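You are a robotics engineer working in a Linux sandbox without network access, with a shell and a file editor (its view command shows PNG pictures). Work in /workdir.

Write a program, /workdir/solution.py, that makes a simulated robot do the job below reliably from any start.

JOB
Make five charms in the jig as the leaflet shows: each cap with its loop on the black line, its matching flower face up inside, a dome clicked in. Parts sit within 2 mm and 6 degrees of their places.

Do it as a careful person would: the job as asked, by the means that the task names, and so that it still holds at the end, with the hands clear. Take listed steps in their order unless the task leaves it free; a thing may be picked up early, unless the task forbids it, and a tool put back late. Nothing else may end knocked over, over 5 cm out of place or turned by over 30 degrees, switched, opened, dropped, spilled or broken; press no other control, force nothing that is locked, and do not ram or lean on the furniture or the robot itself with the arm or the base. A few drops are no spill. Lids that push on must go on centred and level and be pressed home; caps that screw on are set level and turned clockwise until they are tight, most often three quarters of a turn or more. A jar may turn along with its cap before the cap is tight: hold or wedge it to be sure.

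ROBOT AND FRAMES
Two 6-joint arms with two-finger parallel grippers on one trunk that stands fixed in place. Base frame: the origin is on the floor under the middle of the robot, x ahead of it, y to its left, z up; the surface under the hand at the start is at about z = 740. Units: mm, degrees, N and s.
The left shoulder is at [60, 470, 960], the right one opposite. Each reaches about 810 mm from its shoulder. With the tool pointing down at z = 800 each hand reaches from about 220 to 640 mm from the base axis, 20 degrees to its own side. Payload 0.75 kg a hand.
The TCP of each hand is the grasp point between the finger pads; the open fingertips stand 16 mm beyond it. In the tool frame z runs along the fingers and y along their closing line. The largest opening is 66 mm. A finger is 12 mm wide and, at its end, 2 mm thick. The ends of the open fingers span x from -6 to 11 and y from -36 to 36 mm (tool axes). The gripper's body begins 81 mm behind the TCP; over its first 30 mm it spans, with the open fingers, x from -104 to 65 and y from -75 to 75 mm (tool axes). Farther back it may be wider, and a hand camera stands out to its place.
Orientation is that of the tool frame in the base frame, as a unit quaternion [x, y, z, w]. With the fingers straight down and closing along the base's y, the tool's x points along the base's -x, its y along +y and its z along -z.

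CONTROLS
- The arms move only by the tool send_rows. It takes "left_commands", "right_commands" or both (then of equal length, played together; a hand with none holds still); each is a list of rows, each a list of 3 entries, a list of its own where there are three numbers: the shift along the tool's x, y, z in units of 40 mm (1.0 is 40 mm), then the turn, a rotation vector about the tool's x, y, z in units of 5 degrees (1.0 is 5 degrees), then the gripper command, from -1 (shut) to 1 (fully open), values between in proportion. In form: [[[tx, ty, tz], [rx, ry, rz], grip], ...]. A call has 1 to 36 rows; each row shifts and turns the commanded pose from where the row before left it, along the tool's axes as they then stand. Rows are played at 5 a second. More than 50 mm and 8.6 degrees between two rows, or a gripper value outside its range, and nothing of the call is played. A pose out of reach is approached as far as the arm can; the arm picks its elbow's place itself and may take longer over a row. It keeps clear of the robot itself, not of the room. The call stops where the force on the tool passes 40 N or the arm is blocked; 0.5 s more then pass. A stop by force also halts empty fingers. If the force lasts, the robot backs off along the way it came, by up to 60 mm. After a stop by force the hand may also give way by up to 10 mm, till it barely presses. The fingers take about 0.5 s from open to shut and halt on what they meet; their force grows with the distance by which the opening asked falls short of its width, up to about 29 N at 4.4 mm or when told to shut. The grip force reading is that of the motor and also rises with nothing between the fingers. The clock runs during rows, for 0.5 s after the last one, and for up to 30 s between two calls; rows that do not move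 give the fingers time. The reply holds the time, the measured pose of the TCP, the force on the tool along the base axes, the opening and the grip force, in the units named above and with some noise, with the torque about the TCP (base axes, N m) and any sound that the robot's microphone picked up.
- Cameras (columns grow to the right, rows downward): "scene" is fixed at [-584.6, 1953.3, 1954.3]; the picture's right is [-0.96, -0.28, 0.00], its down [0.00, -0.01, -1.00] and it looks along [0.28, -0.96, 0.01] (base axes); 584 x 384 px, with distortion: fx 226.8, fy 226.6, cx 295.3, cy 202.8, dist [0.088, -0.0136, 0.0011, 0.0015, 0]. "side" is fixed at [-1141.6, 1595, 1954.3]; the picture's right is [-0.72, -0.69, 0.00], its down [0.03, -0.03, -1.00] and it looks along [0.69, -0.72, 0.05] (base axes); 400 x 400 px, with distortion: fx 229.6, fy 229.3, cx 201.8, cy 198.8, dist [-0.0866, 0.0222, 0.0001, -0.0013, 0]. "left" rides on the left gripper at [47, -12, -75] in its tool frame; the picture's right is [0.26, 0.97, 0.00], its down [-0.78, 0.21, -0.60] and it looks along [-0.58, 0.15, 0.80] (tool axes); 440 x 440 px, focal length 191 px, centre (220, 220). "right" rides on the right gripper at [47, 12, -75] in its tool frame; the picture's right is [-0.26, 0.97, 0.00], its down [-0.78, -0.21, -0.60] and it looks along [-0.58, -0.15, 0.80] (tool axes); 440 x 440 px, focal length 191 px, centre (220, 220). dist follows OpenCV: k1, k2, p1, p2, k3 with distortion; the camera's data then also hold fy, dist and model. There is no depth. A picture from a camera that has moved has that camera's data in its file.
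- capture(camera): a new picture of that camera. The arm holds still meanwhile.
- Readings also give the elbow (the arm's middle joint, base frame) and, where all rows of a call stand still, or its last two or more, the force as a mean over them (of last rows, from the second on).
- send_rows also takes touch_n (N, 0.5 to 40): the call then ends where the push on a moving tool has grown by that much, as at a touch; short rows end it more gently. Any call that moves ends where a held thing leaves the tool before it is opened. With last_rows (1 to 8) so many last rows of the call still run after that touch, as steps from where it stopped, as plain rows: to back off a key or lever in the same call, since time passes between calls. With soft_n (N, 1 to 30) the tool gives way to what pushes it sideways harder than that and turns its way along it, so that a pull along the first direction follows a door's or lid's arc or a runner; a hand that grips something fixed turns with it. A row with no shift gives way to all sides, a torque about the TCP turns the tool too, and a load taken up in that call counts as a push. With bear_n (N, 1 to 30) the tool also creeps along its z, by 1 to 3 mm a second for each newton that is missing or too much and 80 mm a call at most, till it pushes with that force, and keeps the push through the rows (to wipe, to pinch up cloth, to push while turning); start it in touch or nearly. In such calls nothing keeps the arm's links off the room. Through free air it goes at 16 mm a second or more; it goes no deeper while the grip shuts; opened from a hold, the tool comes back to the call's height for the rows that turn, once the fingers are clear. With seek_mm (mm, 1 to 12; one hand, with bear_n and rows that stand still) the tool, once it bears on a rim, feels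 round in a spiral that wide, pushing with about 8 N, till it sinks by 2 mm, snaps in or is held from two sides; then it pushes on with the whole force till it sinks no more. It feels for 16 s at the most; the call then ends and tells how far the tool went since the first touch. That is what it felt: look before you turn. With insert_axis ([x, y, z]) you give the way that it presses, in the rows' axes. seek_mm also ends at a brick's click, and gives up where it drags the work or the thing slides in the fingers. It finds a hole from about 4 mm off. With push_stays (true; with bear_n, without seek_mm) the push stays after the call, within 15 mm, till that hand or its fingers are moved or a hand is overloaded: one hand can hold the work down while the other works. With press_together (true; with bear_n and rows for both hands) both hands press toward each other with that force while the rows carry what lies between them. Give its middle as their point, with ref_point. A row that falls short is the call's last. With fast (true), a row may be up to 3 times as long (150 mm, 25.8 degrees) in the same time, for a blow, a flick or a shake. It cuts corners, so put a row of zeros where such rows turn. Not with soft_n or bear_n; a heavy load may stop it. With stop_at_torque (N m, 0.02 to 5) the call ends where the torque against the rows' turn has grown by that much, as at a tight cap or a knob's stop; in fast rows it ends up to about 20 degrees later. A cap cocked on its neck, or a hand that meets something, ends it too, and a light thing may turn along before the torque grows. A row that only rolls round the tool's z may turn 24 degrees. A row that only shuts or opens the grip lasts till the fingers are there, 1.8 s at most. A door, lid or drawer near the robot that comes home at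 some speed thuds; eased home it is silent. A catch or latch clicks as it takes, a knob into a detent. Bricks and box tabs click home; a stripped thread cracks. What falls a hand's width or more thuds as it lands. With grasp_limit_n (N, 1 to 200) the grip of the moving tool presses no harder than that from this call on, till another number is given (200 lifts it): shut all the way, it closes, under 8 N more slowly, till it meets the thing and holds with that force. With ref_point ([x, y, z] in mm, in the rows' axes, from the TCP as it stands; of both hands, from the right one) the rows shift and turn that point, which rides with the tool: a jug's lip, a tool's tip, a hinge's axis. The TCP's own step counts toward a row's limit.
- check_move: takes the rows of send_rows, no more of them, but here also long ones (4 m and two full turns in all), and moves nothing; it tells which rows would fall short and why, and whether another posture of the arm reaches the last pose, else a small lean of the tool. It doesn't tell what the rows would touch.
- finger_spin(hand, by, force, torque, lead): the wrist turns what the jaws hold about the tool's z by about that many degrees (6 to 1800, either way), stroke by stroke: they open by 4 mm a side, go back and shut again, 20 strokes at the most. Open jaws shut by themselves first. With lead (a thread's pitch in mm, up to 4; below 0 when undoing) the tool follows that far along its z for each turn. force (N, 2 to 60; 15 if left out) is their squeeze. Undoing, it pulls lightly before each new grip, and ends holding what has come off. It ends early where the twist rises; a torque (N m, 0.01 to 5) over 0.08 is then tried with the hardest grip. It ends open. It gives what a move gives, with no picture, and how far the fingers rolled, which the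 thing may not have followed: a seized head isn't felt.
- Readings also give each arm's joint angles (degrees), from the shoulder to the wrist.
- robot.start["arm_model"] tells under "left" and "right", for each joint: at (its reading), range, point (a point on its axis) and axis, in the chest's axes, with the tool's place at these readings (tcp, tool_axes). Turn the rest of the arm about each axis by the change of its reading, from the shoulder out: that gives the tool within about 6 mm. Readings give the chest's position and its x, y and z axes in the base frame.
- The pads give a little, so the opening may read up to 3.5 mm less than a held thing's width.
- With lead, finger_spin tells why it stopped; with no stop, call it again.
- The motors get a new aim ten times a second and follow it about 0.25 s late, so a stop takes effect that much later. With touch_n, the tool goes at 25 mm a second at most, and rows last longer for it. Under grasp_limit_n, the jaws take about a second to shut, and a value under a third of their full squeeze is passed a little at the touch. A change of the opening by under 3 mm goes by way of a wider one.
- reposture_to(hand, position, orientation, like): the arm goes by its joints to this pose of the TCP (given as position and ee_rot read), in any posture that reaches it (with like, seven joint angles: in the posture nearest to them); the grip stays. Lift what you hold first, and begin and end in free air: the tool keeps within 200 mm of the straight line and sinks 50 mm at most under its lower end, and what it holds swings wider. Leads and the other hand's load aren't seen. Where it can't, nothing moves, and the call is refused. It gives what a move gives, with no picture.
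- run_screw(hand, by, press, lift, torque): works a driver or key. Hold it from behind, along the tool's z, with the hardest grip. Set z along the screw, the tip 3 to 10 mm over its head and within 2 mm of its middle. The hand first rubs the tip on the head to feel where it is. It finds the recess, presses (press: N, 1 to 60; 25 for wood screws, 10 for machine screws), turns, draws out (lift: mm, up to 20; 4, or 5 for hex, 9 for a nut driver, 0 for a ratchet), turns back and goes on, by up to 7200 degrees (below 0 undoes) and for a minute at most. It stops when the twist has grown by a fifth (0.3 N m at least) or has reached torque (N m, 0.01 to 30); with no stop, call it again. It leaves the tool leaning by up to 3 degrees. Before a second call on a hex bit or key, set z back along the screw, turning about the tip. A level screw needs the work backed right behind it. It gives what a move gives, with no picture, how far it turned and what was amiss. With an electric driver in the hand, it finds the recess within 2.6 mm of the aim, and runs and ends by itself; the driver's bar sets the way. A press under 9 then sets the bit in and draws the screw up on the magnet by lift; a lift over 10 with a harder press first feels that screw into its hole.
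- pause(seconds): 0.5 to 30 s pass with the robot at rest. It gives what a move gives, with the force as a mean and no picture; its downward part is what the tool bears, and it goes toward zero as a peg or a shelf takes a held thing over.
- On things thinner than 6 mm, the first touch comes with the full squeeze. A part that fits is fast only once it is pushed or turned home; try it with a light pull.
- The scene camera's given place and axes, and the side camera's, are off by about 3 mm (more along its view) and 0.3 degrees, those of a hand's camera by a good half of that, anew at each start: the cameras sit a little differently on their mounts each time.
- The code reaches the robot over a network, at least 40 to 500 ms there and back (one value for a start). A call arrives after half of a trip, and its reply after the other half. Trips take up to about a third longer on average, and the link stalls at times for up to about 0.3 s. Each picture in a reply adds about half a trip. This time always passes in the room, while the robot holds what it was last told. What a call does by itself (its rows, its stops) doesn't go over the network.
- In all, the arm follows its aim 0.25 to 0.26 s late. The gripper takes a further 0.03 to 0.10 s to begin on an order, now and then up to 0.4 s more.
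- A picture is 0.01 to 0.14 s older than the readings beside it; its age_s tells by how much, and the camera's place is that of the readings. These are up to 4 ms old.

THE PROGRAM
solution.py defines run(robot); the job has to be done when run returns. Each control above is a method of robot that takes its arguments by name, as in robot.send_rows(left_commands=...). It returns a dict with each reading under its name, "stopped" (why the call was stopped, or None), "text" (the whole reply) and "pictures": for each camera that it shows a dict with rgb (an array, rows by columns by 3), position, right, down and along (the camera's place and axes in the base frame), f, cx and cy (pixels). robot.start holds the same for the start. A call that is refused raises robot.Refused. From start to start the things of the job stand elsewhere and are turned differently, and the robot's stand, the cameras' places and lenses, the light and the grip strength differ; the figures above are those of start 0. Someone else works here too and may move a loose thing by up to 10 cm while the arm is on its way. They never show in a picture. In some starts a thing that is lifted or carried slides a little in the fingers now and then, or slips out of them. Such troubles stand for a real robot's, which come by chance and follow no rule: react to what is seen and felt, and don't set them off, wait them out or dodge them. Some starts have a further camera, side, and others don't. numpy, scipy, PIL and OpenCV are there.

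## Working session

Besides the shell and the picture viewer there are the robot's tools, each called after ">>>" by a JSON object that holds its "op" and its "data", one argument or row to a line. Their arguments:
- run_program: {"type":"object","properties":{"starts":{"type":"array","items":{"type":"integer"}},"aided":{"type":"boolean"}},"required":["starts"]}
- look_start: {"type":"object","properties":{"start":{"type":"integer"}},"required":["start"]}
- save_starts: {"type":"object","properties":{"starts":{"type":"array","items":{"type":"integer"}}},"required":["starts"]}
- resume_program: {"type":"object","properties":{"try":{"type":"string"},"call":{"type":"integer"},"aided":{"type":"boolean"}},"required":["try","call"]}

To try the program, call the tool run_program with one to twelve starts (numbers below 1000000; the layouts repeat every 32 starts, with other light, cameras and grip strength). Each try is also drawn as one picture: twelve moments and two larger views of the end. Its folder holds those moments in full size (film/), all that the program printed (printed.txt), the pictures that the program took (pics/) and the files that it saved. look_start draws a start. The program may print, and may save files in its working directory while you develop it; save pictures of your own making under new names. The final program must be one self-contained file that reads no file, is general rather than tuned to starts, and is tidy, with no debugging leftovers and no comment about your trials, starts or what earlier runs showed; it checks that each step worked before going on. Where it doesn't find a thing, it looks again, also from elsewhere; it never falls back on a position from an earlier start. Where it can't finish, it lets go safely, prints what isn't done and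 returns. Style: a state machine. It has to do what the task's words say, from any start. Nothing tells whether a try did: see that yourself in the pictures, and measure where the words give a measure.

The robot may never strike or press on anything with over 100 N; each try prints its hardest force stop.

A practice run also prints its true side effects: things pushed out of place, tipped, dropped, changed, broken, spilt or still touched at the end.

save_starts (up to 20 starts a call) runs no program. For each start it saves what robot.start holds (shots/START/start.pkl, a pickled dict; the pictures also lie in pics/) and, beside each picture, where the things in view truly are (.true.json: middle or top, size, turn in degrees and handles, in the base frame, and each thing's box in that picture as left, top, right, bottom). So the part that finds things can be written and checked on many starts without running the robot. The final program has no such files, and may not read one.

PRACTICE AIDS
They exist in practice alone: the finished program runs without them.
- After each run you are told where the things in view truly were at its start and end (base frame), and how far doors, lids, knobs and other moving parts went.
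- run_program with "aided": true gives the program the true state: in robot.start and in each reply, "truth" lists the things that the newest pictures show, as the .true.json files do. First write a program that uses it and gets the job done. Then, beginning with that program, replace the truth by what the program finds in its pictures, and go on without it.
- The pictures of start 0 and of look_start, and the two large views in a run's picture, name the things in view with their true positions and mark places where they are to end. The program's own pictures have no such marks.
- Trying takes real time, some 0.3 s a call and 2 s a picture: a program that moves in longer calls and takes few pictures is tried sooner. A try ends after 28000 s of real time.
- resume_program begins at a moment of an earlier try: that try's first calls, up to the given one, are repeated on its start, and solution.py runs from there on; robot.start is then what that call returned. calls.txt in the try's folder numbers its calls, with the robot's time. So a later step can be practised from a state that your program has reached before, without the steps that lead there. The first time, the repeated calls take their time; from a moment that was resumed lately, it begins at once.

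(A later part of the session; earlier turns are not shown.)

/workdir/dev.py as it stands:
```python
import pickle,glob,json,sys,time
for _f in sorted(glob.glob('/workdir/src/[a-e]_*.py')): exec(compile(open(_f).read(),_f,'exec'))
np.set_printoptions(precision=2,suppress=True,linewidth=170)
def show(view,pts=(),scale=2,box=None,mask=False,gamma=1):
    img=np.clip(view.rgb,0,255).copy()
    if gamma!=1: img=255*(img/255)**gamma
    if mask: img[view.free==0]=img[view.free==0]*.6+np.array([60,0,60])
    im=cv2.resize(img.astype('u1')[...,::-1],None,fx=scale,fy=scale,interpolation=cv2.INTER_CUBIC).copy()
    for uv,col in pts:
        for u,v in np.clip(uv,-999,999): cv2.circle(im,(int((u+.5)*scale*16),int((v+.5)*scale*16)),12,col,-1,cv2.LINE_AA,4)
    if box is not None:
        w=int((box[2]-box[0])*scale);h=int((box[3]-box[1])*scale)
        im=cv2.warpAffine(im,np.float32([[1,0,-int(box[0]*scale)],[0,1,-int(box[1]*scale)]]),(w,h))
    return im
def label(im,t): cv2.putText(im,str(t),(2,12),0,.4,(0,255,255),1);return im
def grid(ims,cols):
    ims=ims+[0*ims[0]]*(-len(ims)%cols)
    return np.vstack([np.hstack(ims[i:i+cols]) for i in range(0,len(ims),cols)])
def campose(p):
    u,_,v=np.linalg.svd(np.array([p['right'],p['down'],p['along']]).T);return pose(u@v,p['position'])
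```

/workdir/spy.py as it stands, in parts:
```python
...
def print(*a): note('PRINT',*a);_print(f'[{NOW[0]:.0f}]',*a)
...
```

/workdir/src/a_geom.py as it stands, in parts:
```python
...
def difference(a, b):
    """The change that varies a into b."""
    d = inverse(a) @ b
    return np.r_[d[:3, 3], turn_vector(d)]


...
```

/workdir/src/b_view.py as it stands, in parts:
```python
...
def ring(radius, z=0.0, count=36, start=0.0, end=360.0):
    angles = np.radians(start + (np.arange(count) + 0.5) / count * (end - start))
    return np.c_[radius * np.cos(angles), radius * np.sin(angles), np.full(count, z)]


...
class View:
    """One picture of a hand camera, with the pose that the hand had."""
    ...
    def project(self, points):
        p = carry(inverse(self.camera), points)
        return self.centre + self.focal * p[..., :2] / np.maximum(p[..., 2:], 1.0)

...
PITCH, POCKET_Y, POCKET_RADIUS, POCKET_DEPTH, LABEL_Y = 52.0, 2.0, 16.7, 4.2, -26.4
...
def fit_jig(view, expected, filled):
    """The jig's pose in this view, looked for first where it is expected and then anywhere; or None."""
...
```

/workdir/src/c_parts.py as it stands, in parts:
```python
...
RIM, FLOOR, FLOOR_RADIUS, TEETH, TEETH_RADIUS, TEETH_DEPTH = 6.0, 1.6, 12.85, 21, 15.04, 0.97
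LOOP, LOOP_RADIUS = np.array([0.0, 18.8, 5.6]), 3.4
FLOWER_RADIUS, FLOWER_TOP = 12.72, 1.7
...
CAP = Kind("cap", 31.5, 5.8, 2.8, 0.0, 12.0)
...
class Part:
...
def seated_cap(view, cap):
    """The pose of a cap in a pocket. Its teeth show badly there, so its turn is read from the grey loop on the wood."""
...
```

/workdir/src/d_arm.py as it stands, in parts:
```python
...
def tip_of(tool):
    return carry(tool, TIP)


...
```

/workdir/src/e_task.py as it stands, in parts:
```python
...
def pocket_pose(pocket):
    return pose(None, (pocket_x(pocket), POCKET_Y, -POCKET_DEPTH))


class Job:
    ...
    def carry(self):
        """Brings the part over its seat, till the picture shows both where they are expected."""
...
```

>>> {"op": "run_program", "data": {
  "starts": [1,34,38]
}}

```text
start 1: the program ran to its end; ended at 250 s after 176 calls; force stops 0; side effects: none; picture: runs/015_start1/film.png
truly, at the start (base frame, mm): charm jig middle [483.0, -25.0, 760.0], turned -90.0 degrees; red charm cap middle [538.0, 182.0, 760.0], turned -55.0 degrees; yellow charm cap middle [468.0, 164.0, 760.0], turned -110.0 degrees; yellow flower disc middle [580.0, 95.0, 758.0], turned 160.0 degrees; blue charm cap middle [537.0, 247.0, 760.0], turned -140.0 degrees; blue flower disc middle [580.0, -145.0, 758.0], turned -130.0 degrees; green charm cap middle [468.0, 290.0, 760.0], turned -75.0 degrees; purple charm cap middle [467.0, 230.0, 760.0], turned -30.0 degrees; purple flower disc middle [580.0, 35.0, 758.0], turned 10.0 degrees; glass dome middle [465.0, -215.0, 761.0], turned 90.0 degrees; charms project board middle [540.0, -25.0, 748.0], turned -90.0 degrees; teal t-shirt middle [559.0, -528.0, 776.0], its own corners (two of the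 hem, then the upper outer ends) [[555.0, -449.0, 745.0], [563.0, -521.0, 745.0], [461.0, -577.0, 745.0], [636.0, -473.0, 745.0]], the middle of its top edge [536.0, -612.0, 749.0], 20% lying open; shirt basket middle [550.0, -525.0, 765.0], turned -180.0 degrees
truly, at the end (base frame, mm): charm jig middle [483.0, -25.0, 760.0], turned -90.0 degrees; red charm cap middle [488.0, 79.0, 770.0], turned -90.0 degrees; red flower disc middle [484.0, 80.0, 769.0], turned 140.0 degrees; yellow charm cap middle [468.0, 164.0, 760.0], turned -110.0 degrees; blue flower disc middle [580.0, -145.0, 758.0], turned -130.0 degrees; green flower disc middle [580.0, -25.0, 758.0], turned -60.0 degrees; purple flower disc middle [580.0, 35.0, 758.0], turned 10.0 degrees; glass dome middle [484.0, 79.0, 775.0], turned 120.0 degrees; glass dome middle [465.0, -277.0, 761.0], turned 90.0 degrees; charms project board middle [540.0, -25.0, 748.0], turned -90.0 degrees; charm leaflet middle [807.0, -72.0, 873.0], turned -92.0 degrees; teal t-shirt middle [559.0, -528.0, 776.0], its own corners (two of the hem, then the upper outer ends) [[555.0, -449.0, 745.0], [563.0, -521.0, 745.0], [461.0, -577.0, 745.0], [636.0, -473.0, 745.0]], the middle of its top edge [536.0, -612.0, 749.0], 20% lying open; shirt basket middle [550.0, -525.0, 765.0], turned -180.0 degrees
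[248] red dome, press: it hasn't clicked
[248] red dome, recover: 1.1818181818181817 is not a number from -1 to 1
[248] red dome, recover: 1.1818181818181817 is not a number from -1 to 1
[248] red dome, recover: 1.1818181818181817 is not a number from -1 to 1
[248] red dome, recover: 1.1818181818181817 is not a number from -1 to 1
[248] red dome, recover: 1.1818181818181817 is not a number from -1 to 1
[248] red dome, recover: 1.1818181818181817 is not a number from -1 to 1
[248] red dome, recover: 1.1818181818181817 is not a number from -1 to 1
[248] red dome, recover: 1.1818181818181817 is not a number from -1 to 1
[248] red dome, recover: 1.1818181818181817 is not a number from -1 to 1
[248] red dome, recover: 1.1818181818181817 is not a number from -1 to 1
[248] red dome, recover: 1.1818181818181817 is not a number from -1 to 1
[248] red dome, finish: 1.1818181818181817 is not a number from -1 to 1
[248] Not done: the dome of the red charm.
[248] Not done: the cap of the yellow charm.
[248] Not done: the cap of the blue charm.
[248] Not done: the cap of the green charm.
[248] Not done: the cap of the purple charm.
[248] Not done: the flower of the yellow charm.
[248] Not done: the flower of the blue charm.
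[248] Not done: the flower of the green charm.
[248] Not done: the flower of the purple charm.
[248] Not done: the dome of the yellow charm.
[248] Not done: the dome of the blue charm.
[248] Not done: the dome of the green charm.
[248] Not done: the dome of the purple charm.
sim 247.8 real 605 calls 125 looks 39

start 34: the program ran to its end; ended at 573 s after 381 calls; force stops 0; side effects: none; picture: runs/015_start34/film.png
truly, at the start (base frame, mm): charm jig middle [386.0, -42.0, 757.0], turned 101.0 degrees; red charm cap middle [538.0, 182.0, 760.0], turned -55.0 degrees; yellow charm cap middle [468.0, 164.0, 760.0], turned -110.0 degrees; yellow flower disc middle [580.0, 95.0, 758.0], turned 160.0 degrees; blue charm cap middle [537.0, 247.0, 760.0], turned -140.0 degrees; blue flower disc middle [580.0, -145.0, 758.0], turned -130.0 degrees; green flower disc middle [580.0, -25.0, 758.0], turned -60.0 degrees; purple charm cap middle [467.0, 230.0, 760.0], turned -30.0 degrees; purple flower disc middle [580.0, 35.0, 758.0], turned 10.0 degrees; charms project board middle [540.0, -25.0, 748.0], turned -90.0 degrees; teal t-shirt middle [559.0, -528.0, 776.0], its own corners (two of the hem, then the upper outer ends) [[555.0, -449.0, 745.0], [563.0, -521.0, 745.0], [461.0, -577.0, 745.0], [636.0, -473.0, 745.0]], the middle of its top edge [536.0, -612.0, 749.0], 20% lying open; shirt basket middle [550.0, -525.0, 765.0], turned -180.0 degrees
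truly, at the end (base frame, mm): charm jig middle [386.0, -42.0, 757.0], turned 101.0 degrees; red charm cap middle [399.0, -145.0, 768.0], turned 102.0 degrees; red flower disc middle [402.0, -144.0, 768.0], turned -158.0 degrees; yellow charm cap middle [390.0, -94.0, 767.0], turned 100.0 degrees; yellow flower disc middle [393.0, -94.0, 767.0], turned 121.0 degrees; blue charm cap middle [379.0, -43.0, 766.0], turned 100.0 degrees; blue flower disc middle [382.0, -42.0, 766.0], turned -127.0 degrees; green charm cap middle [370.0, 8.0, 765.0], turned 102.0 degrees; green flower disc middle [373.0, 9.0, 765.0], turned 21.0 degrees; purple charm cap middle [359.0, 59.0, 764.0], turned 101.0 degrees; purple flower disc middle [580.0, 35.0, 758.0], turned 10.0 degrees; glass dome middle [402.0, -144.0, 773.0], turned 92.0 degrees; glass dome middle [465.0, -277.0, 761.0], turned 90.0 degrees; glass dome middle [465.0, -339.0, 761.0], turned 90.0 degrees; charms project board middle [540.0, -25.0, 748.0], turned -90.0 degrees; teal t-shirt middle [559.0, -528.0, 776.0], its own corners (two of the hem, then the upper outer ends) [[555.0, -449.0, 745.0], [563.0, -521.0, 745.0], [461.0, -577.0, 745.0], [636.0, -473.0, 745.0]], the middle of its top edge [536.0, -612.0, 749.0], 20% lying open
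[557] green cap: its loop is 6 degrees off the line
[572] green cap, approach: it isn't where it was seen
[572] green cap, recover: 1.1848484848484846 is not a number from -1 to 1
[572] green cap, recover: 1.1848484848484846 is not a number from -1 to 1
[572] green cap, recover: 1.1848484848484846 is not a number from -1 to 1
[572] green cap, recover: 1.1848484848484846 is not a number from -1 to 1
[572] green cap, recover: 1.1848484848484846 is not a number from -1 to 1
[572] green cap, recover: 1.1848484848484846 is not a number from -1 to 1
[572] green cap, recover: 1.1848484848484846 is not a number from -1 to 1
[572] green cap, recover: 1.1848484848484846 is not a number from -1 to 1
[572] green cap, recover: 1.1848484848484846 is not a number from -1 to 1
[572] green cap, recover: 1.1848484848484846 is not a number from -1 to 1
[572] green cap, finish: 1.1848484848484846 is not a number from -1 to 1
[572] Not done: the cap of the green charm.
[572] Not done: the flower of the green charm.
[572] Not done: the flower of the purple charm.
[572] Not done: the dome of the yellow charm.
[572] Not done: the dome of the blue charm.
[572] Not done: the dome of the green charm.
[572] Not done: the dome of the purple charm.
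sim 571.6 real 1507 calls 281 looks 89

start 38: the program ran to its end; ended at 233 s after 170 calls; force stops 0; side effects: none; picture: runs/015_start38/film.png
truly, at the start (base frame, mm): charm jig middle [399.0, 1.0, 759.0], turned 178.0 degrees; red charm cap middle [538.0, 182.0, 760.0], turned -55.0 degrees; red flower disc middle [580.0, -85.0, 758.0], turned 90.0 degrees; yellow charm cap middle [468.0, 164.0, 760.0], turned -110.0 degrees; yellow flower disc middle [580.0, 95.0, 758.0], turned 160.0 degrees; blue charm cap middle [537.0, 248.0, 760.0], turned -140.0 degrees; blue flower disc middle [580.0, -145.0, 758.0], turned -130.0 degrees; green charm cap middle [468.0, 290.0, 760.0], turned -75.0 degrees; green flower disc middle [580.0, -25.0, 758.0], turned -60.0 degrees; purple charm cap middle [467.0, 230.0, 760.0], turned -30.0 degrees; purple flower disc middle [580.0, 35.0, 758.0], turned 10.0 degrees; glass dome middle [465.0, -215.0, 761.0], turned 90.0 degrees; charms project board middle [540.0, -25.0, 748.0], turned -90.0 degrees; teal t-shirt middle [560.0, -528.0, 776.0], its own corners (two of the hem, then the upper outer ends) [[555.0, -449.0, 745.0], [563.0, -521.0, 745.0], [461.0, -577.0, 745.0], [636.0, -473.0, 745.0]], the middle of its top edge [536.0, -612.0, 749.0], 20% lying open; shirt basket middle [550.0, -524.0, 765.0], turned -180.0 degrees
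truly, at the end (base frame, mm): charm jig middle [398.0, 1.0, 759.0], turned 178.0 degrees; red charm cap middle [484.0, -33.0, 778.0], turned 177.0 degrees; red flower disc middle [484.0, -30.0, 777.0], turned 95.0 degrees; yellow charm cap middle [468.0, 164.0, 760.0], turned -110.0 degrees; blue charm cap middle [537.0, 248.0, 760.0], turned -140.0 degrees; blue flower disc middle [580.0, -145.0, 758.0], turned -130.0 degrees; green charm cap middle [468.0, 290.0, 760.0], turned -75.0 degrees; green flower disc middle [580.0, -25.0, 758.0], turned -60.0 degrees; purple charm cap middle [467.0, 230.0, 760.0], turned -30.0 degrees; purple flower disc middle [580.0, 35.0, 758.0], turned 10.0 degrees; glass dome middle [484.0, -30.0, 783.0], turned -146.0 degrees; glass dome middle [465.0, -277.0, 761.0], turned 90.0 degrees; glass dome middle [465.0, -339.0, 761.0], turned 90.0 degrees; glass dome middle [535.0, -230.0, 761.0], turned 90.0 degrees; teal t-shirt middle [560.0, -528.0, 776.0], its own corners (two of the hem, then the upper outer ends) [[555.0, -449.0, 745.0], [563.0, -521.0, 745.0], [461.0, -577.0, 745.0], [636.0, -473.0, 745.0]], the middle of its top edge [536.0, -612.0, 749.0], 20% lying open; shirt basket middle [550.0, -524.0, 765.0], turned -180.0 degrees
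[182] red cap: its loop is 5 degrees off the line
[197] red cap, carry: there is no way to its place
[200] red cap, carry: there is no way to its place
[202] red cap, carry: there is no way to its place
[204] red cap, carry: there is no way to its place
[206] red cap, carry: there is no way to its place
[208] red cap, carry: there is no way to its place
[210] red cap, carry: there is no way to its place
[212] red cap, carry: there is no way to its place
[214] red cap, set_down: there is no free spot to put it down
[216] red cap, set_down: there is no free spot to put it down
[218] red cap, set_down: there is no free spot to put it down
[233] Not done: the cap of the red charm.
[233] Not done: the dome of the red charm.
[233] Not done: the cap of the yellow charm.
[233] Not done: the cap of the blue charm.
[233] Not done: the cap of the green charm.
[233] Not done: the cap of the purple charm.
[233] Not done: the flower of the yellow charm.
[233] Not done: the flower of the blue charm.
[233] Not done: the flower of the green charm.
[233] Not done: the flower of the purple charm.
[233] Not done: the dome of the yellow charm.
[233] Not done: the dome of the blue charm.
[233] Not done: the dome of the green charm.
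[233] Not done: the dome of the purple charm.
sim 233.0 real 607 calls 131 looks 39
```

```bash
cd /workdir && ls runs/015_start1 && tail -n +20 runs/015_start1/notes.txt | cut -c1-170 | head -70
```

```text
calls.txt
film
film.png
notes.txt
pics
printed.txt
solution.py
spy.pkl
 118.0 > search red flower
 118.0 > approach red flower
 128.2    right at [575. -87. 747.] foot 0.0 tilt 1 lean 38 reach 535 q [ 43.  55.  67. -40.  30.  63.]
 128.2 > grasp red flower
 130.4    settle True 0 [0.62 0.01 0.6 ] [0.62 0.01 0.6 ]
 134.1    held [-0.08 -0.28 -0.09  0.16  0.22 -0.  ] 24.2
 134.1 > carry red flower
 138.1    held [-0.09 -0.14 -0.11  0.11 -0.4  -0.  ] 24.2
 138.1    reach 568 q [ 51.  60.  52.  13.  31. -17.]
 138.1 > place red flower
 141.3    settle True 1 [-1.3   0.56 -0.43] [0.85 0.73 0.09]
 142.8    settle True 0 [ 0.05  0.06 -0.03] [ 0.05  0.06 -0.03]
 146.7 > inspect red flower
 146.7    seated [-0.17  0.53 -0.01 -0.    0.01 -1.82]
 146.7 > choose red flower
 146.7 > search red dome
 146.7 > approach red dome
 152.9    right at [ 460. -217.  747.] foot -8.0 tilt 0 lean 0 reach 477 q [32. 41. 87.  0. 52. -8.]
 152.9 > grasp red dome
 160.3    settle True 4 [ 0.38 -1.16  0.11] [-0.08  0.16  0.3 ]
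 163.6    held [-0.67 -0.66 -0.41  0.    0.    0.  ] 24.6
 163.6 > carry red dome
 163.6 > set_down red dome
 168.2    settle True 0 [-0.52  1.75  1.41] [-0.52  1.75  1.41]
 184.3 > approach red dome
 194.6    left at [265. -50. 733.] foot 0.0 tilt 0 lean 12 reach 519 q [68. 49. 74.  1. 45. -2.]
 194.6 > grasp red dome
 201.3    settle False 4 [-1.62  1.5   0.68] [ 0.05 -0.25  1.12]
 204.5    held [ 0.39 -0.39  0.4   0.    0.    0.  ] 24.6
 204.5 > carry red dome
 209.0    held [-0.1   0.17  0.28  0.    0.    0.  ] 24.6
 209.0    reach 540 q [ 42.  50.  65.   6.  54. -22.]
 209.0 > place red dome
 213.1    settle True 2 [ 1.48 -0.39 -0.41] [ 0.28  1.13 -1.05]
 221.4    settle True 6 [ 2.49 -1.99  1.  ] [-0.39  0.32 -0.35]
 225.7 > inspect red dome
 225.7    seated [-0.52 -0.32 -0.09 -0.04  0.1  -2.03]
 225.7 > choose red dome
 225.7 > press red dome
 235.8    settle True 5 [-0.74  1.41 -3.17] [ 0.06  0.16 -0.24]
 247.8 PRINT red dome, press: it hasn't clicked
 247.8 > recover red dome
 247.8 PRINT red dome, recover: 1.1818181818181817 is not a number from -1 to 1
 247.8 > recover red dome
 247.8 PRINT red dome, recover: 1.1818181818181817 is not a number from -1 to 1
 247.8 > recover red dome
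 247.8 PRINT red dome, recover: 1.1818181818181817 is not a number from -1 to 1
 247.8 > recover red dome
 247.8 PRINT red dome, recover: 1.1818181818181817 is not a number from -1 to 1
 247.8 > recover red dome
 247.8 PRINT red dome, recover: 1.1818181818181817 is not a number from -1 to 1
 247.8 > recover red dome
 247.8 PRINT red dome, recover: 1.1818181818181817 is not a number from -1 to 1
 247.8 > recover red dome
 247.8 PRINT red dome, recover: 1.1818181818181817 is not a number from -1 to 1
 247.8 > recover red dome
 247.8 PRINT red dome, recover: 1.1818181818181817 is not a number from -1 to 1
 247.8 > recover red dome
 247.8 PRINT red dome, recover: 1.1818181818181817 is not a number from -1 to 1
 247.8 > recover red dome
 247.8 PRINT red dome, recover: 1.1818181818181817 is not a number from -1 to 1
 247.8 > recover red dome
 247.8 PRINT red dome, recover: 1.1818181818181817 is not a number from -1 to 1
 247.8 > recover red dome
 247.8 > finish red dome
 247.8 PRINT red dome, finish: 1.1818181818181817 is not a number from -1 to 1
 247.8 PRINT Not done: the dome of the red charm.
 247.8 PRINT Not done: the cap of the yellow charm.
 247.8 PRINT Not done: the cap of the blue charm.
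 247.8 PRINT Not done: the cap of the green charm.
```

View /workdir/runs/015_start34/film.png

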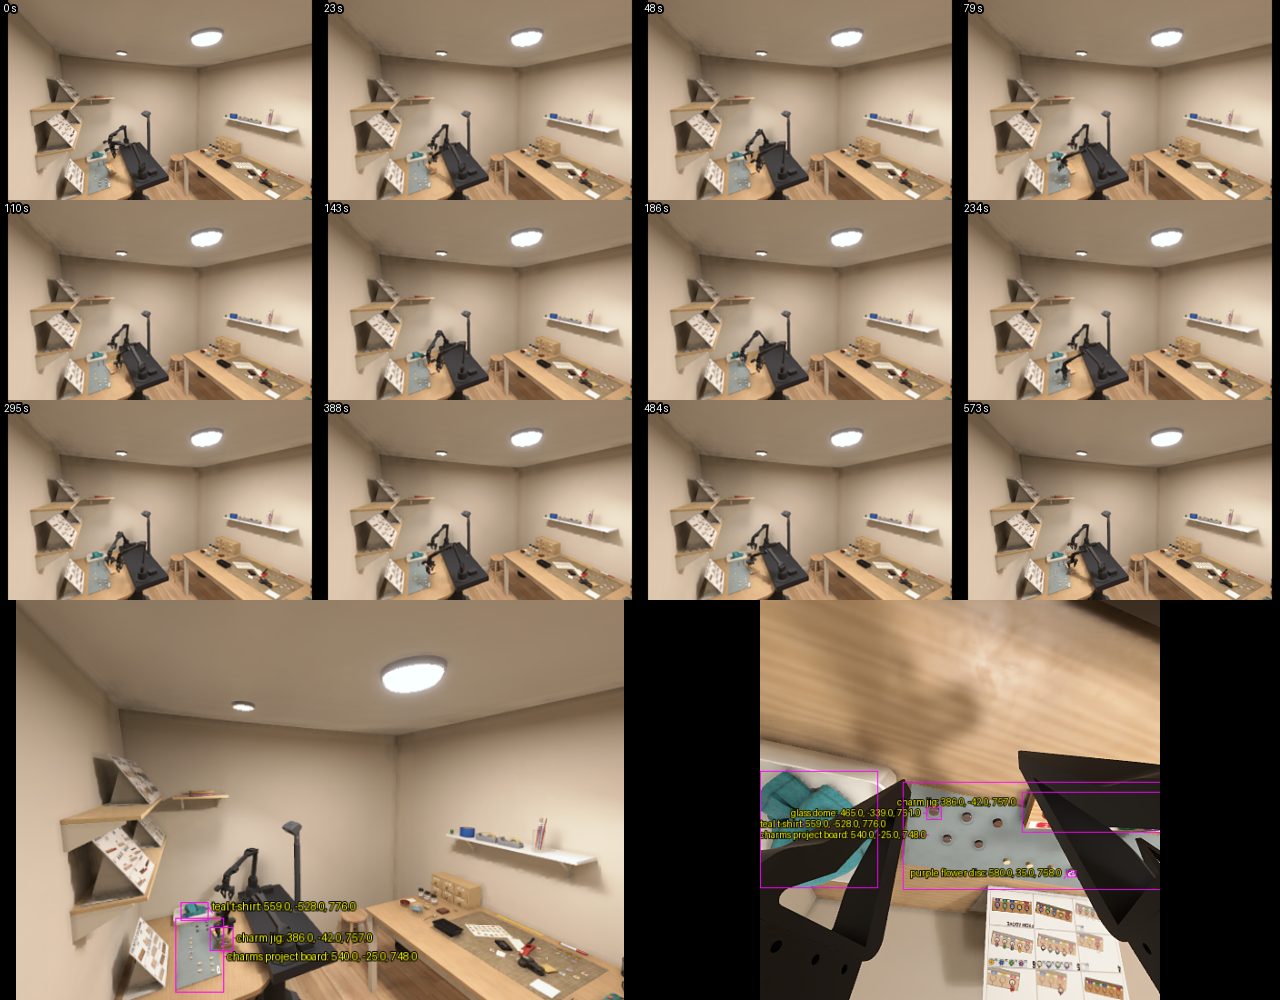

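```bash
cd /workdir && grep -v "recover\|Not done" runs/015_start34/notes.txt | grep -v "> choose\|> search\|> grasp\|> place\|> inspect\|> carry" | cut -c1-150
```

```text
   0.0 > wake red cap
   5.3 > calibrate red cap
  35.5 > calibrate red cap
  79.5 > approach red cap
  89.5    left at [531. 185. 756.] foot -8.0 tilt 0 lean 6 reach 534 q [32. 49. 68. -3. 58. 29.]
  95.5    settle True 4 [ 0.6  -1.15  0.67] [ 0.01  0.8  -0.26]
  98.7    held [-0.82 -0.36  0.16  0.14  0.55  0.03] 31.1
  98.7 > set_down red cap
 104.4    settle True 0 [-0.52  0.44 -1.08] [-0.52  0.44 -1.08]
 117.7 > approach red cap
 127.8    right at [266.  -3. 739.] foot 0.0 tilt 1 lean -1 reach 514 q [ 67.  48.  75.  -0.  58. -45.]
 133.8    settle True 4 [-2.14 -0.71 -1.08] [-0.19 -0.31 -0.48]
 137.0    held [-0.19  0.    0.61 -0.91 -0.07  0.21] 31.3
 143.1    held [-0.06 -0.13  0.02  1.1  -0.31  0.4 ] 31.3
 143.1    reach 463 q [46. 36. 92. -6. 49. 47.]
 144.7    settle True 0 [ 0.4  -0.03 -0.42] [ 0.4  -0.03 -0.42]
 149.0    settle True 3 [-1.06 -0.1  -0.01] [-0.43  0.26  0.33]
 152.6    seated [-0.25 -0.23 -0.08  0.05 -0.02  0.5 ]
 152.6 > approach red flower
 158.0    right at [579. -77. 755.] foot -8.0 tilt 0 lean 29 reach 554 q [37. 56. 59.  3. 35. -5.]
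 163.1    settle True 2 [-3.2  -1.48 -4.59] [0.65 0.45 0.22]
 166.5    held [ 0.37  0.25  0.9   0.2  -0.41 -0.  ] 24.3
 172.3    held [-0.75 -0.29  1.    1.72 -1.89  0.  ] 24.3
 172.3    reach 492 q [  36.   42.   83.   23.   65. -129.]
 174.9    settle True 1 [1.72 0.22 1.01] [ 0.53 -0.34 -0.21]
 176.3    settle True 0 [-0.19  0.54  0.47] [-0.19  0.54  0.47]
 179.7    seated [ 0.3   0.13 -0.05 -0.01  0.03  1.62]
 179.7 > approach red dome
 187.8    right at [ 466. -210.  755.] foot -8.0 tilt 0 lean 0 reach 486 q [33. 41. 85. -0. 54.  3.]
 189.9    settle True 0 [0.37 0.8  0.18] [0.37 0.8  0.18]
 193.5    held [ 0.05 -0.35 -0.27  0.    0.    0.  ] 24.5
 196.3    held [0.04 0.26 0.32 0.   0.   0.  ] 24.5
 196.3    reach 465 q [46. 36. 91. -5. 49. 16.]
 200.0    settle True 2 [-1.42 -0.26 -0.91] [ 0.02 -0.21  0.07]
 206.3    settle True 5 [-0.3   1.06 -0.31] [ 0.1   0.37 -0.36]
 210.3    seated [ 0.22 -0.13 -0.09  0.12  0.    1.72]
 210.3 > press red dome
 213.8    settle True 1 [-1.28 -0.79 -0.79] [-0.02  0.53 -0.1 ]
 218.6    seated [ 0.23  0.52 -0.08  0.12  0.01  1.27]
 218.6 > approach yellow cap
 231.8    left at [461. 169. 756.] foot -8.0 tilt 0 lean 0 reach 504 q [37. 44. 79. -0. 58. 28.]
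 236.9    settle True 3 [-1.25  0.64 -1.73] [ 0.45 -0.54  0.14]
 240.4    held [-0.05 -1.05  0.15  0.38 -0.03 -1.04] 31.0
 240.4 > set_down yellow cap
 246.1    settle True 0 [-0.01 -2.03 -0.15] [-0.01 -2.03 -0.15]
 259.3 > approach yellow cap
 269.7    right at [265.  -1. 738.] foot 0.0 tilt 0 lean 0 reach 515 q [ 67.  48.  75.  -0.  58. -42.]
 271.7    settle True 0 [-0.02  0.21  0.03] [-0.02  0.21  0.03]
 275.3    held [-0.36 -0.05  1.18 -0.6  -0.11 -0.16] 31.1
 279.5    held [ 0.12 -0.13  0.    0.49  0.19 -0.29] 31.1
 279.5    reach 494 q [51. 41. 82. -5. 53.  1.]
 281.1    settle True 0 [-0.2   1.03  0.19] [-0.2   1.03  0.19]
 292.6    settle False 10 [-1.63  0.35 -1.18] [0.22 1.14 0.91]
 296.2    seated [-0.53  0.25 -0.1   0.05  0.03 -1.43]
 296.2 > approach blue cap
 309.2    left at [529. 256. 755.] foot -8.0 tilt 0 lean 12 reach 534 q [ 28.  50.  68. -11.  69. 124.]
 311.3    settle True 0 [-0.21  0.13 -0.1 ] [-0.21  0.13 -0.1 ]
 314.9    held [-0.27 -0.49  0.52  0.01  0.63  0.98] 31.1
 320.9    held [ 0.13  0.14  0.17  0.42  0.16 -0.28] 31.1
 320.9    reach 559 q [ 62.  55.  56. -15.  58.  40.]
 325.5    settle False 3 [-0.05  0.96 -3.41] [-0.15 -1.23  0.42]
 333.4    settle True 6 [-0.13  0.05 -1.01] [-0.05  0.11 -0.76]
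 336.9    seated [ 0.2   0.32 -0.07  0.04 -0.01 -1.26]
 387.5 > approach green cap
 394.3    left at [459. 294. 755.] foot -8.0 tilt 0 lean 0 reach 439 q [24. 34. 98. -0. 48. 39.]
 401.9    settle True 5 [0.5  0.68 0.85] [0.12 0.51 0.27]
 405.1    held [-0.26 -0.53  0.76 -0.03 -0.04 -0.77] 31.9
 413.9    held [-0.12  0.29 -0.3  -0.26 -0.5  -0.9 ] 31.9
 413.9    reach 537 q [  58.   49.   66.   -5.   61. -106.]
 415.5    settle True 0 [-0.24  0.41 -0.95] [-0.24  0.41 -0.95]
 418.9    settle True 2 [-1.16  2.15 -1.14] [-0.24  0.51 -0.7 ]
 422.2    seated [ 0.08  0.07 -0.07 -0.05 -0.01  0.57]
 422.2 > approach purple cap
 434.0    left at [459. 231. 755.] foot -8.0 tilt 0 lean 0 reach 466 q [ 31.  38.  91.   0.  51. -78.]
 445.2    settle False 8 [ 0.58  1.41 -0.91] [-0.09 -0.07 -1.01]
 448.5    held [ 0.2   0.53  0.03  0.   -0.1  -0.17] 31.1
 454.9    held [ 0.08  0.06 -0.05  0.58  1.27 -0.31] 31.1
 454.9    reach 496 q [56. 42. 81. -7. 55. 83.]
 457.5    settle True 1 [ 1.37 -1.    0.88] [ 0.36 -1.14 -0.08]
 463.0    settle True 4 [ 0.55 -1.09 -1.03] [-0.   -0.24 -0.52]
 466.5    seated [ 0.1   0.28 -0.12  0.09  0.05 -0.32]
 466.5 > approach yellow flower
 472.4    left at [577. 101. 757.] foot -8.0 tilt 0 lean 29 reach 538 q [37. 53. 66. -6. 32. 11.]
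 474.9    settle True 0 [ 0.53 -0.01 -0.29] [ 0.53 -0.01 -0.29]
 478.1    held [ 0.04  0.3  -0.03 -0.39  0.06  0.  ] 24.1
 481.9    held [-0.04 -0.12  0.03  0.2  -0.23 -0.  ] 24.1
 481.9    reach 545 q [ 60.  53.  63.  -0.  33. -10.]
 484.4    settle True 1 [-1.43 -0.61 -0.6 ] [ 0.31 -0.35 -0.35]
 492.8    settle True 7 [-1.45  0.   -1.47] [ 0.09 -0.01 -0.41]
 496.4    seated [-1.06  0.26 -0.08  0.03 -0.03 -2.01]
 496.4 > approach blue flower
 506.6    right at [ 580. -138.  756.] foot -8.0 tilt 0 lean 18 reach 556 q [33. 55. 58. -1. 49.  3.]
 511.1    settle True 2 [-2.49  0.83 -3.34] [-0.43  0.14  0.42]
 514.5    held [-0.93 -1.02 -0.99 -1.55  3.53  0.  ] 24.1
 518.0    held [0. 0. 0. 0. 0. 0.] 24.1
 518.0    reach 460 q [ 59.  38.  92. -30.  30.  50.]
 519.6    settle True 0 [-1.14 -0.06  1.18] [-1.14 -0.06  1.18]
 522.0    settle True 1 [ 0.05 -0.71  0.2 ] [ 0.15 -0.51  0.31]
 525.4    seated [ 0.04  0.83 -0.1   0.05  0.    0.37]
 525.4 > approach green flower
 530.5    right at [578. -18. 756.] foot -8.0 tilt 0 lean 34 reach 575 q [41. 63. 48. -1. 35.  2.]
 536.0    settle True 2 [-1.46  0.24 -2.84] [ 0.2   0.12 -0.18]
 539.9    held [ 0.14  0.01  0.24 -0.01 -0.19 -0.  ] 24.1
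 544.6    held [-0.11 -0.06 -0.13  0.2  -0.26 -0.  ] 24.1
 544.6    reach 522 q [ 48.  49.  72.  37.  52. -96.]
 549.1    settle False 3 [-3.04 -1.21 -1.57] [-1.31  1.51  0.01]
 553.5    settle True 3 [-0.09  1.16  2.4 ] [ 0.49  0.14 -0.73]
 557.1    seated [ 2.04  0.56  0.09  0.02 -0.02  6.  ]
 557.1 PRINT green cap: its loop is 6 degrees off the line
 557.1 > approach green cap
 571.6 PRINT green cap, approach: it isn't where it was seen
 571.6 > finish green cap
 571.6 PRINT green cap, finish: 1.1848484848484846 is not a number from -1 to 1
```

```bash
cd /workdir && grep -v "recover\|Not done" runs/015_start38/notes.txt | grep -v "> choose\|> search\|> grasp\|> place\|> inspect\|> carry" | cut -c1-150 | head -48; head -20 runs/015_start1/notes.txt | cut -c1-150
```

```text
   0.0 > wake red cap
   4.9 > calibrate red cap
  31.2 > calibrate red cap
  61.8 > approach red cap
  73.8    left at [532. 183. 752.] foot -8.0 tilt 0 lean 24 reach 540 q [ 40.  53.  65. -27.  63.  98.]
  78.7    settle True 3 [-1.06  0.51 -2.31] [-0.05 -0.35 -0.33]
  82.0    held [-0.51  0.38  0.13  0.31  1.06 -2.32] 31.0
  88.1    held [ 0.15 -0.2   0.12 -0.24  0.59  0.77] 31.0
  88.1    reach 576 q [ 43.  60.  47.  15.  54. -43.]
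  92.5    settle True 3 [1.86 1.2  0.79] [ 0.51 -0.39  0.05]
 103.5    settle False 10 [-0.29  1.32 -1.76] [ 0.27 -1.05 -2.59]
 107.0    seated [ 0.44 -0.03 -0.03 -0.01  0.    1.34]
 114.5 > approach red flower
 118.6    right at [580. -82. 751.] foot -8.0 tilt 0 lean 29 reach 552 q [36. 56. 60.  3. 35. -6.]
 128.3    settle False 8 [-2.58 -1.4  -2.45] [-0.95  0.57 -1.45]
 131.6    held [ 0.42 -0.19  0.57  0.54  0.15 -0.  ] 24.1
 134.3    held [ 0.   -0.02  0.02  0.12  0.62 -0.  ] 24.1
 134.3    reach 536 q [48. 51. 67. -6. 31.  2.]
 138.5    settle True 3 [-1.16 -0.82 -1.97] [0.33 0.43 0.26]
 141.8    settle True 2 [-0.59 -1.29 -1.04] [-0.17 -0.45 -0.55]
 145.3    seated [ 0.68  0.98 -0.    0.06 -0.01  1.43]
 145.3 > approach red dome
 153.6    right at [ 465. -214.  754.] foot -8.0 tilt 0 lean 29 reach 538 q [ 41.  53.  66. -22.  82. 138.]
 159.1    settle True 3 [ 0.45 -0.05 -0.84] [-0.82 -0.15 -0.23]
 162.4    held [-0.63  0.06  0.03  0.    0.    0.  ] 24.5
 168.8    held [0.6  0.67 0.   0.   0.   0.  ] 24.5
 168.8    reach 535 q [ 49.  51.  67. -14.  31.  20.]
 171.4    settle True 1 [ 1.39  0.09 -0.23] [ 1.02 -0.07 -0.65]
 178.1    settle True 5 [ 0.33 -1.48 -1.36] [0.07 0.13 0.02]
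 182.0    seated [ 0.21  0.13 -0.04 -0.   -0.04  5.45]
 182.0 PRINT red cap: its loop is 5 degrees off the line
 182.0 > approach red cap
 185.9    right at [501.  -3. 767.] foot 4.2 tilt 3 lean 31 reach 538 q [47. 52. 66.  1. 32. -7.]
 192.2    settle False 4 [-0.75 -0.84  0.59] [0.5  0.76 1.05]
 195.6    held [ 0.02 -0.07  0.5  -2.44 -1.34  3.86] 30.6
 197.1    held [  0.15   0.15   0.08  -0.7    0.47 103.41] 30.6
 197.1 PRINT red cap, carry: there is no way to its place
 200.1 PRINT red cap, carry: there is no way to its place
 202.1 PRINT red cap, carry: there is no way to its place
 204.1 PRINT red cap, carry: there is no way to its place
 206.1 PRINT red cap, carry: there is no way to its place
 208.2 PRINT red cap, carry: there is no way to its place
 210.2 PRINT red cap, carry: there is no way to its place
 212.2 PRINT red cap, carry: there is no way to its place
 214.2 > set_down red cap
 214.2 PRINT red cap, set_down: there is no free spot to put it down
 216.2 > set_down red cap
 216.2 PRINT red cap, set_down: there is no free spot to put it down
   0.0 > wake red cap
   5.6 > calibrate red cap
  36.2 > calibrate red cap
  73.5 > choose red cap
  73.5 > search red cap
  73.5 > approach red cap
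  84.9    left at [532. 177. 748.] foot 0.0 tilt 1 lean 11 reach 522 q [34. 48. 72. -7. 50. 33.]
  84.9 > grasp red cap
  89.4    settle True 2 [-0.78  0.69 -0.64] [-0.49 -0.32 -0.41]
  92.6    held [ 0.7   1.08  0.31 -0.2   0.06  4.1 ] 30.8
  92.6 > carry red cap
  96.2    held [ 0.17  0.33 -0.36 -0.33  0.06 -0.33] 30.8
  96.2    reach 537 q [43. 50. 66.  1. 53. -2.]
  96.2 > place red cap
 101.5    settle False 3 [-0.88  0.53 -1.52] [ 1.65 -1.16  1.13]
 114.0    settle False 10 [ 1.35 -0.34  1.96] [ 0.06 -1.   -0.27]
 118.0 > inspect red cap
 118.0    seated [-0.02 -0.25 -0.07 -0.02  0.01 -0.2 ]
 118.0 > choose red cap
 118.0 > search red flower
```

```bash
cd /workdir && cat > sp.py <<'EOF'
from dev import *
def load(run):
    return pickle.load(open(glob.glob(f'/workdir/runs/{run}/spy.pkl')[0],'rb'))
def view_of(l):
    rgb=cv2.imdecode(l['rgb'],1)
    return View(dict(rgb=rgb,f=l.get('f',191.0),cx=220,cy=220),l['tool'],l['mount'],l['w'],l['gains'])
def looks(L,t0=0,t1=1e9,tag=None): return [l for l in L if l['what']=='look' and t0<=l['t']<=t1 and (tag is None or l['tag']==tag)]
def rows(L,t0=0,t1=1e9,tag=None): return [l for l in L if l['what']=='rows' and t0<=l['t']<=t1 and (tag is None or l['tag']==tag)]
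EOF
python3 - <<'EOF'
from sp import *
import json
for r in ('015_start1','015_start34','015_start38'):
    fs=sorted(glob.glob(f'runs/{r}/pics/*.json'))
    print(r,len(fs),[ (json.load(open(f)).get('f'),json.load(open(f)).get('cx')) for f in fs[4:6]])
for r in ('015_start1','015_start34'):
    L=load(r)
    for l in rows(L,tag='press'): print(round(l['t'],1),tip_of(l['tool']),l['f'],(l['aim']-l['q']),l['w'],l['text'][:60].replace('\n','|'))
EOF
```

```text
015_start1 43 [(191.0, 220.0), (191.0, 220.0)]
015_start34 93 [(191.0, 220.0), (191.0, 220.0)]
015_start38 43 [(191.0, 220.0), (191.0, 220.0)]
227.6 [483.65  73.99 790.24] [-1.   2.2 -3. ] [ 0.23 -1.87 -1.03  0.1  -0.2   0.4 ] 65.5 
229.9 [482.38  75.05 771.01] [-1.5  0.1  2.2] [-0.27 -0.74 -0.38  0.25 -0.32 -0.21] 23.0 
231.2 [482.5   74.88 772.81] [-5.2  5.5  1. ] [-0.27 -0.69 -1.14  0.37  0.11 -0.24] 11.5 heard: snap
232.3 [484.68  73.19 776.44] [-9.8  6.8  0.8] [-0.23 -0.75 -0.49  0.47 -0.43 -0.25] 7.6 
233.6 [482.74  72.56 772.78] [ 2.  -2.2  1.3] [-0.2  -0.78 -0.49 -0.06  0.23 -0.04] 7.6 
234.6 [481.95  73.55 773.81] [-7.4  6.2  0.5] [-0.22 -0.78 -0.87 -0.18 -0.17 -0.1 ] 7.6 
235.8 [483.18  73.8  773.95] [-5.3  4.4  0.5] [-0.23 -0.72 -0.99 -0.06 -0.2  -0.1 ] 7.6 
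236.9 [483.84  74.01 772.63] [-3.2  2.3  1.4] [-0.15 -0.5  -0.48 -0.12 -0.06  0.09] 7.6 
237.9 [483.75  74.04 771.65] [-0.3 -0.3  3.5] [-0.15 -0.34 -0.2  -0.    0.08 -0.01] 7.8 
239.0 [483.65  74.24 771.35] [-0.6 -1.1  6.6] [-0.09 -0.06 -0.01 -0.03  0.21  0.01] 7.6 
240.1 [483.54  74.24 771.16] [-0.4 -0.2  8.9] [-0.04  0.21  0.21 -0.05  0.31  0.  ] 7.6 
241.2 [483.35  74.5  771.07] [-4.   3.  11.7] [-0.01  0.6   0.65  0.03  0.22 -0.09] 7.6 
242.3 [483.4   74.39 770.9 ] [ 2.7 -2.  15.7] [-0.01  1.09  0.86  0.18  0.47 -0.23] 7.6 
243.4 [483.3   74.39 770.8 ] [ 5.2 -3.8 18.9] [ 0.04  1.54  1.15  0.15  0.59 -0.23] 7.6 
244.5 [483.37  74.33 770.59] [ 8.5 -6.2 22.7] [ 0.1   2.02  1.79  0.08  0.5  -0.22] 7.6 
246.4 [483.71  75.25 791.04] [ 2.8 -1.6 -4.7] [ 0.09 -2.11 -0.96 -0.05  0.19  0.32] 7.6 
247.8 [482.51  74.56 791.3 ] [-0.4 -0.4 -3.6] [ 0.05 -2.11 -0.89 -0.35 -0.04  0.31] 66.0 
212.8 [ 399.74 -140.52  779.12] [-0.7 -0.6  2. ] [ 0.22 -0.53 -0.15 -0.04 -0.14 -0.02] 35.8 
213.8 [ 401.  -139.2  779.8] [-5.1 -4.7  1.2] [ 0.25 -0.56 -0.91 -0.25 -0.    0.2 ] 20.9 
214.7 [ 401.65 -139.54  777.75] [-0.4 -0.7  3.5] [ 0.16 -0.49 -0.64  0.09  0.22 -0.15] 8.1 
215.8 [ 400.95 -139.86  777.44] [-1.8 -2.6  2.5] [ 0.13 -0.33 -0.39  0.05 -0.04  0.06] 8.1 heard: snap
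217.3 [ 402.12 -138.43  800.53] [-0.1 -0.2 -5. ] [-0.03 -1.96 -0.77  0.15  0.16 -0.1 ] 7.9 
218.6 [ 402.32 -138.44  800.94] [ 1.  -0.3 -4.7] [-0.01 -1.95 -0.72  0.14  0.08 -0.08] 66.1 
```

```bash
cd /workdir && cat > t_seat.py <<'EOF'
from sp import *
def tile(l,scale=5,half=42,overlay=True):
    v=view_of(l);p=l['pocket']
    filled=set(range(5)) if l['kind']!='cap' else set(range(p+1))
    f=fit_jig(v,l['jig'],{p});J=f.pose if f else l['jig']
    place=J@pocket_pose(p)
    cap=Part(CAP,p,place if l['cap'] is None else J@l['cap'],1.0,POCKET_DEPTH,FLOOR+FLOWER_TOP*(l['kind']!='cap'))
    s=seated_cap(v,cap)
    pts=[]
    if s is not None and overlay:
        pts=[(v.project(carry(s,ring(FLOOR_RADIUS,cap.lining,24))),(0,255,0)),(v.project(carry(s,LOOP+ring(3.4,0,8))),(0,0,255)),(v.project(carry(place,ring(POCKET_RADIUS,POCKET_DEPTH,24))),(255,0,0))]
    c=v.project(carry(place,(0,3,4)))
    im=show(v,pts,scale,(c[0]-half*1.6,c[1]-half*1.6,c[0]+half*1.6,c[1]+half*1.6),gamma=0.8)
    return label(im,f"{l['t']:.0f} {l['kind']} "+('None' if s is None else str(difference(place,s)[[0,1,5]].round(1)))+f" jig {f.support:.2f} {f.count}")
if __name__=='__main__':
    ims=[]
    for r,t in (('015_start34',557.1),('015_start34',422.2),('015_start38',182.0),('015_start38',145.3)):
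        l=looks(load(r),t-3,t+.2,'inspect')[-1]
        ims+=[tile(l,3),tile(l,3,overlay=False)]
    cv2.imwrite('v/a.png',grid(ims,4))
EOF
python3 t_seat.py
```

```text
(no output)
```

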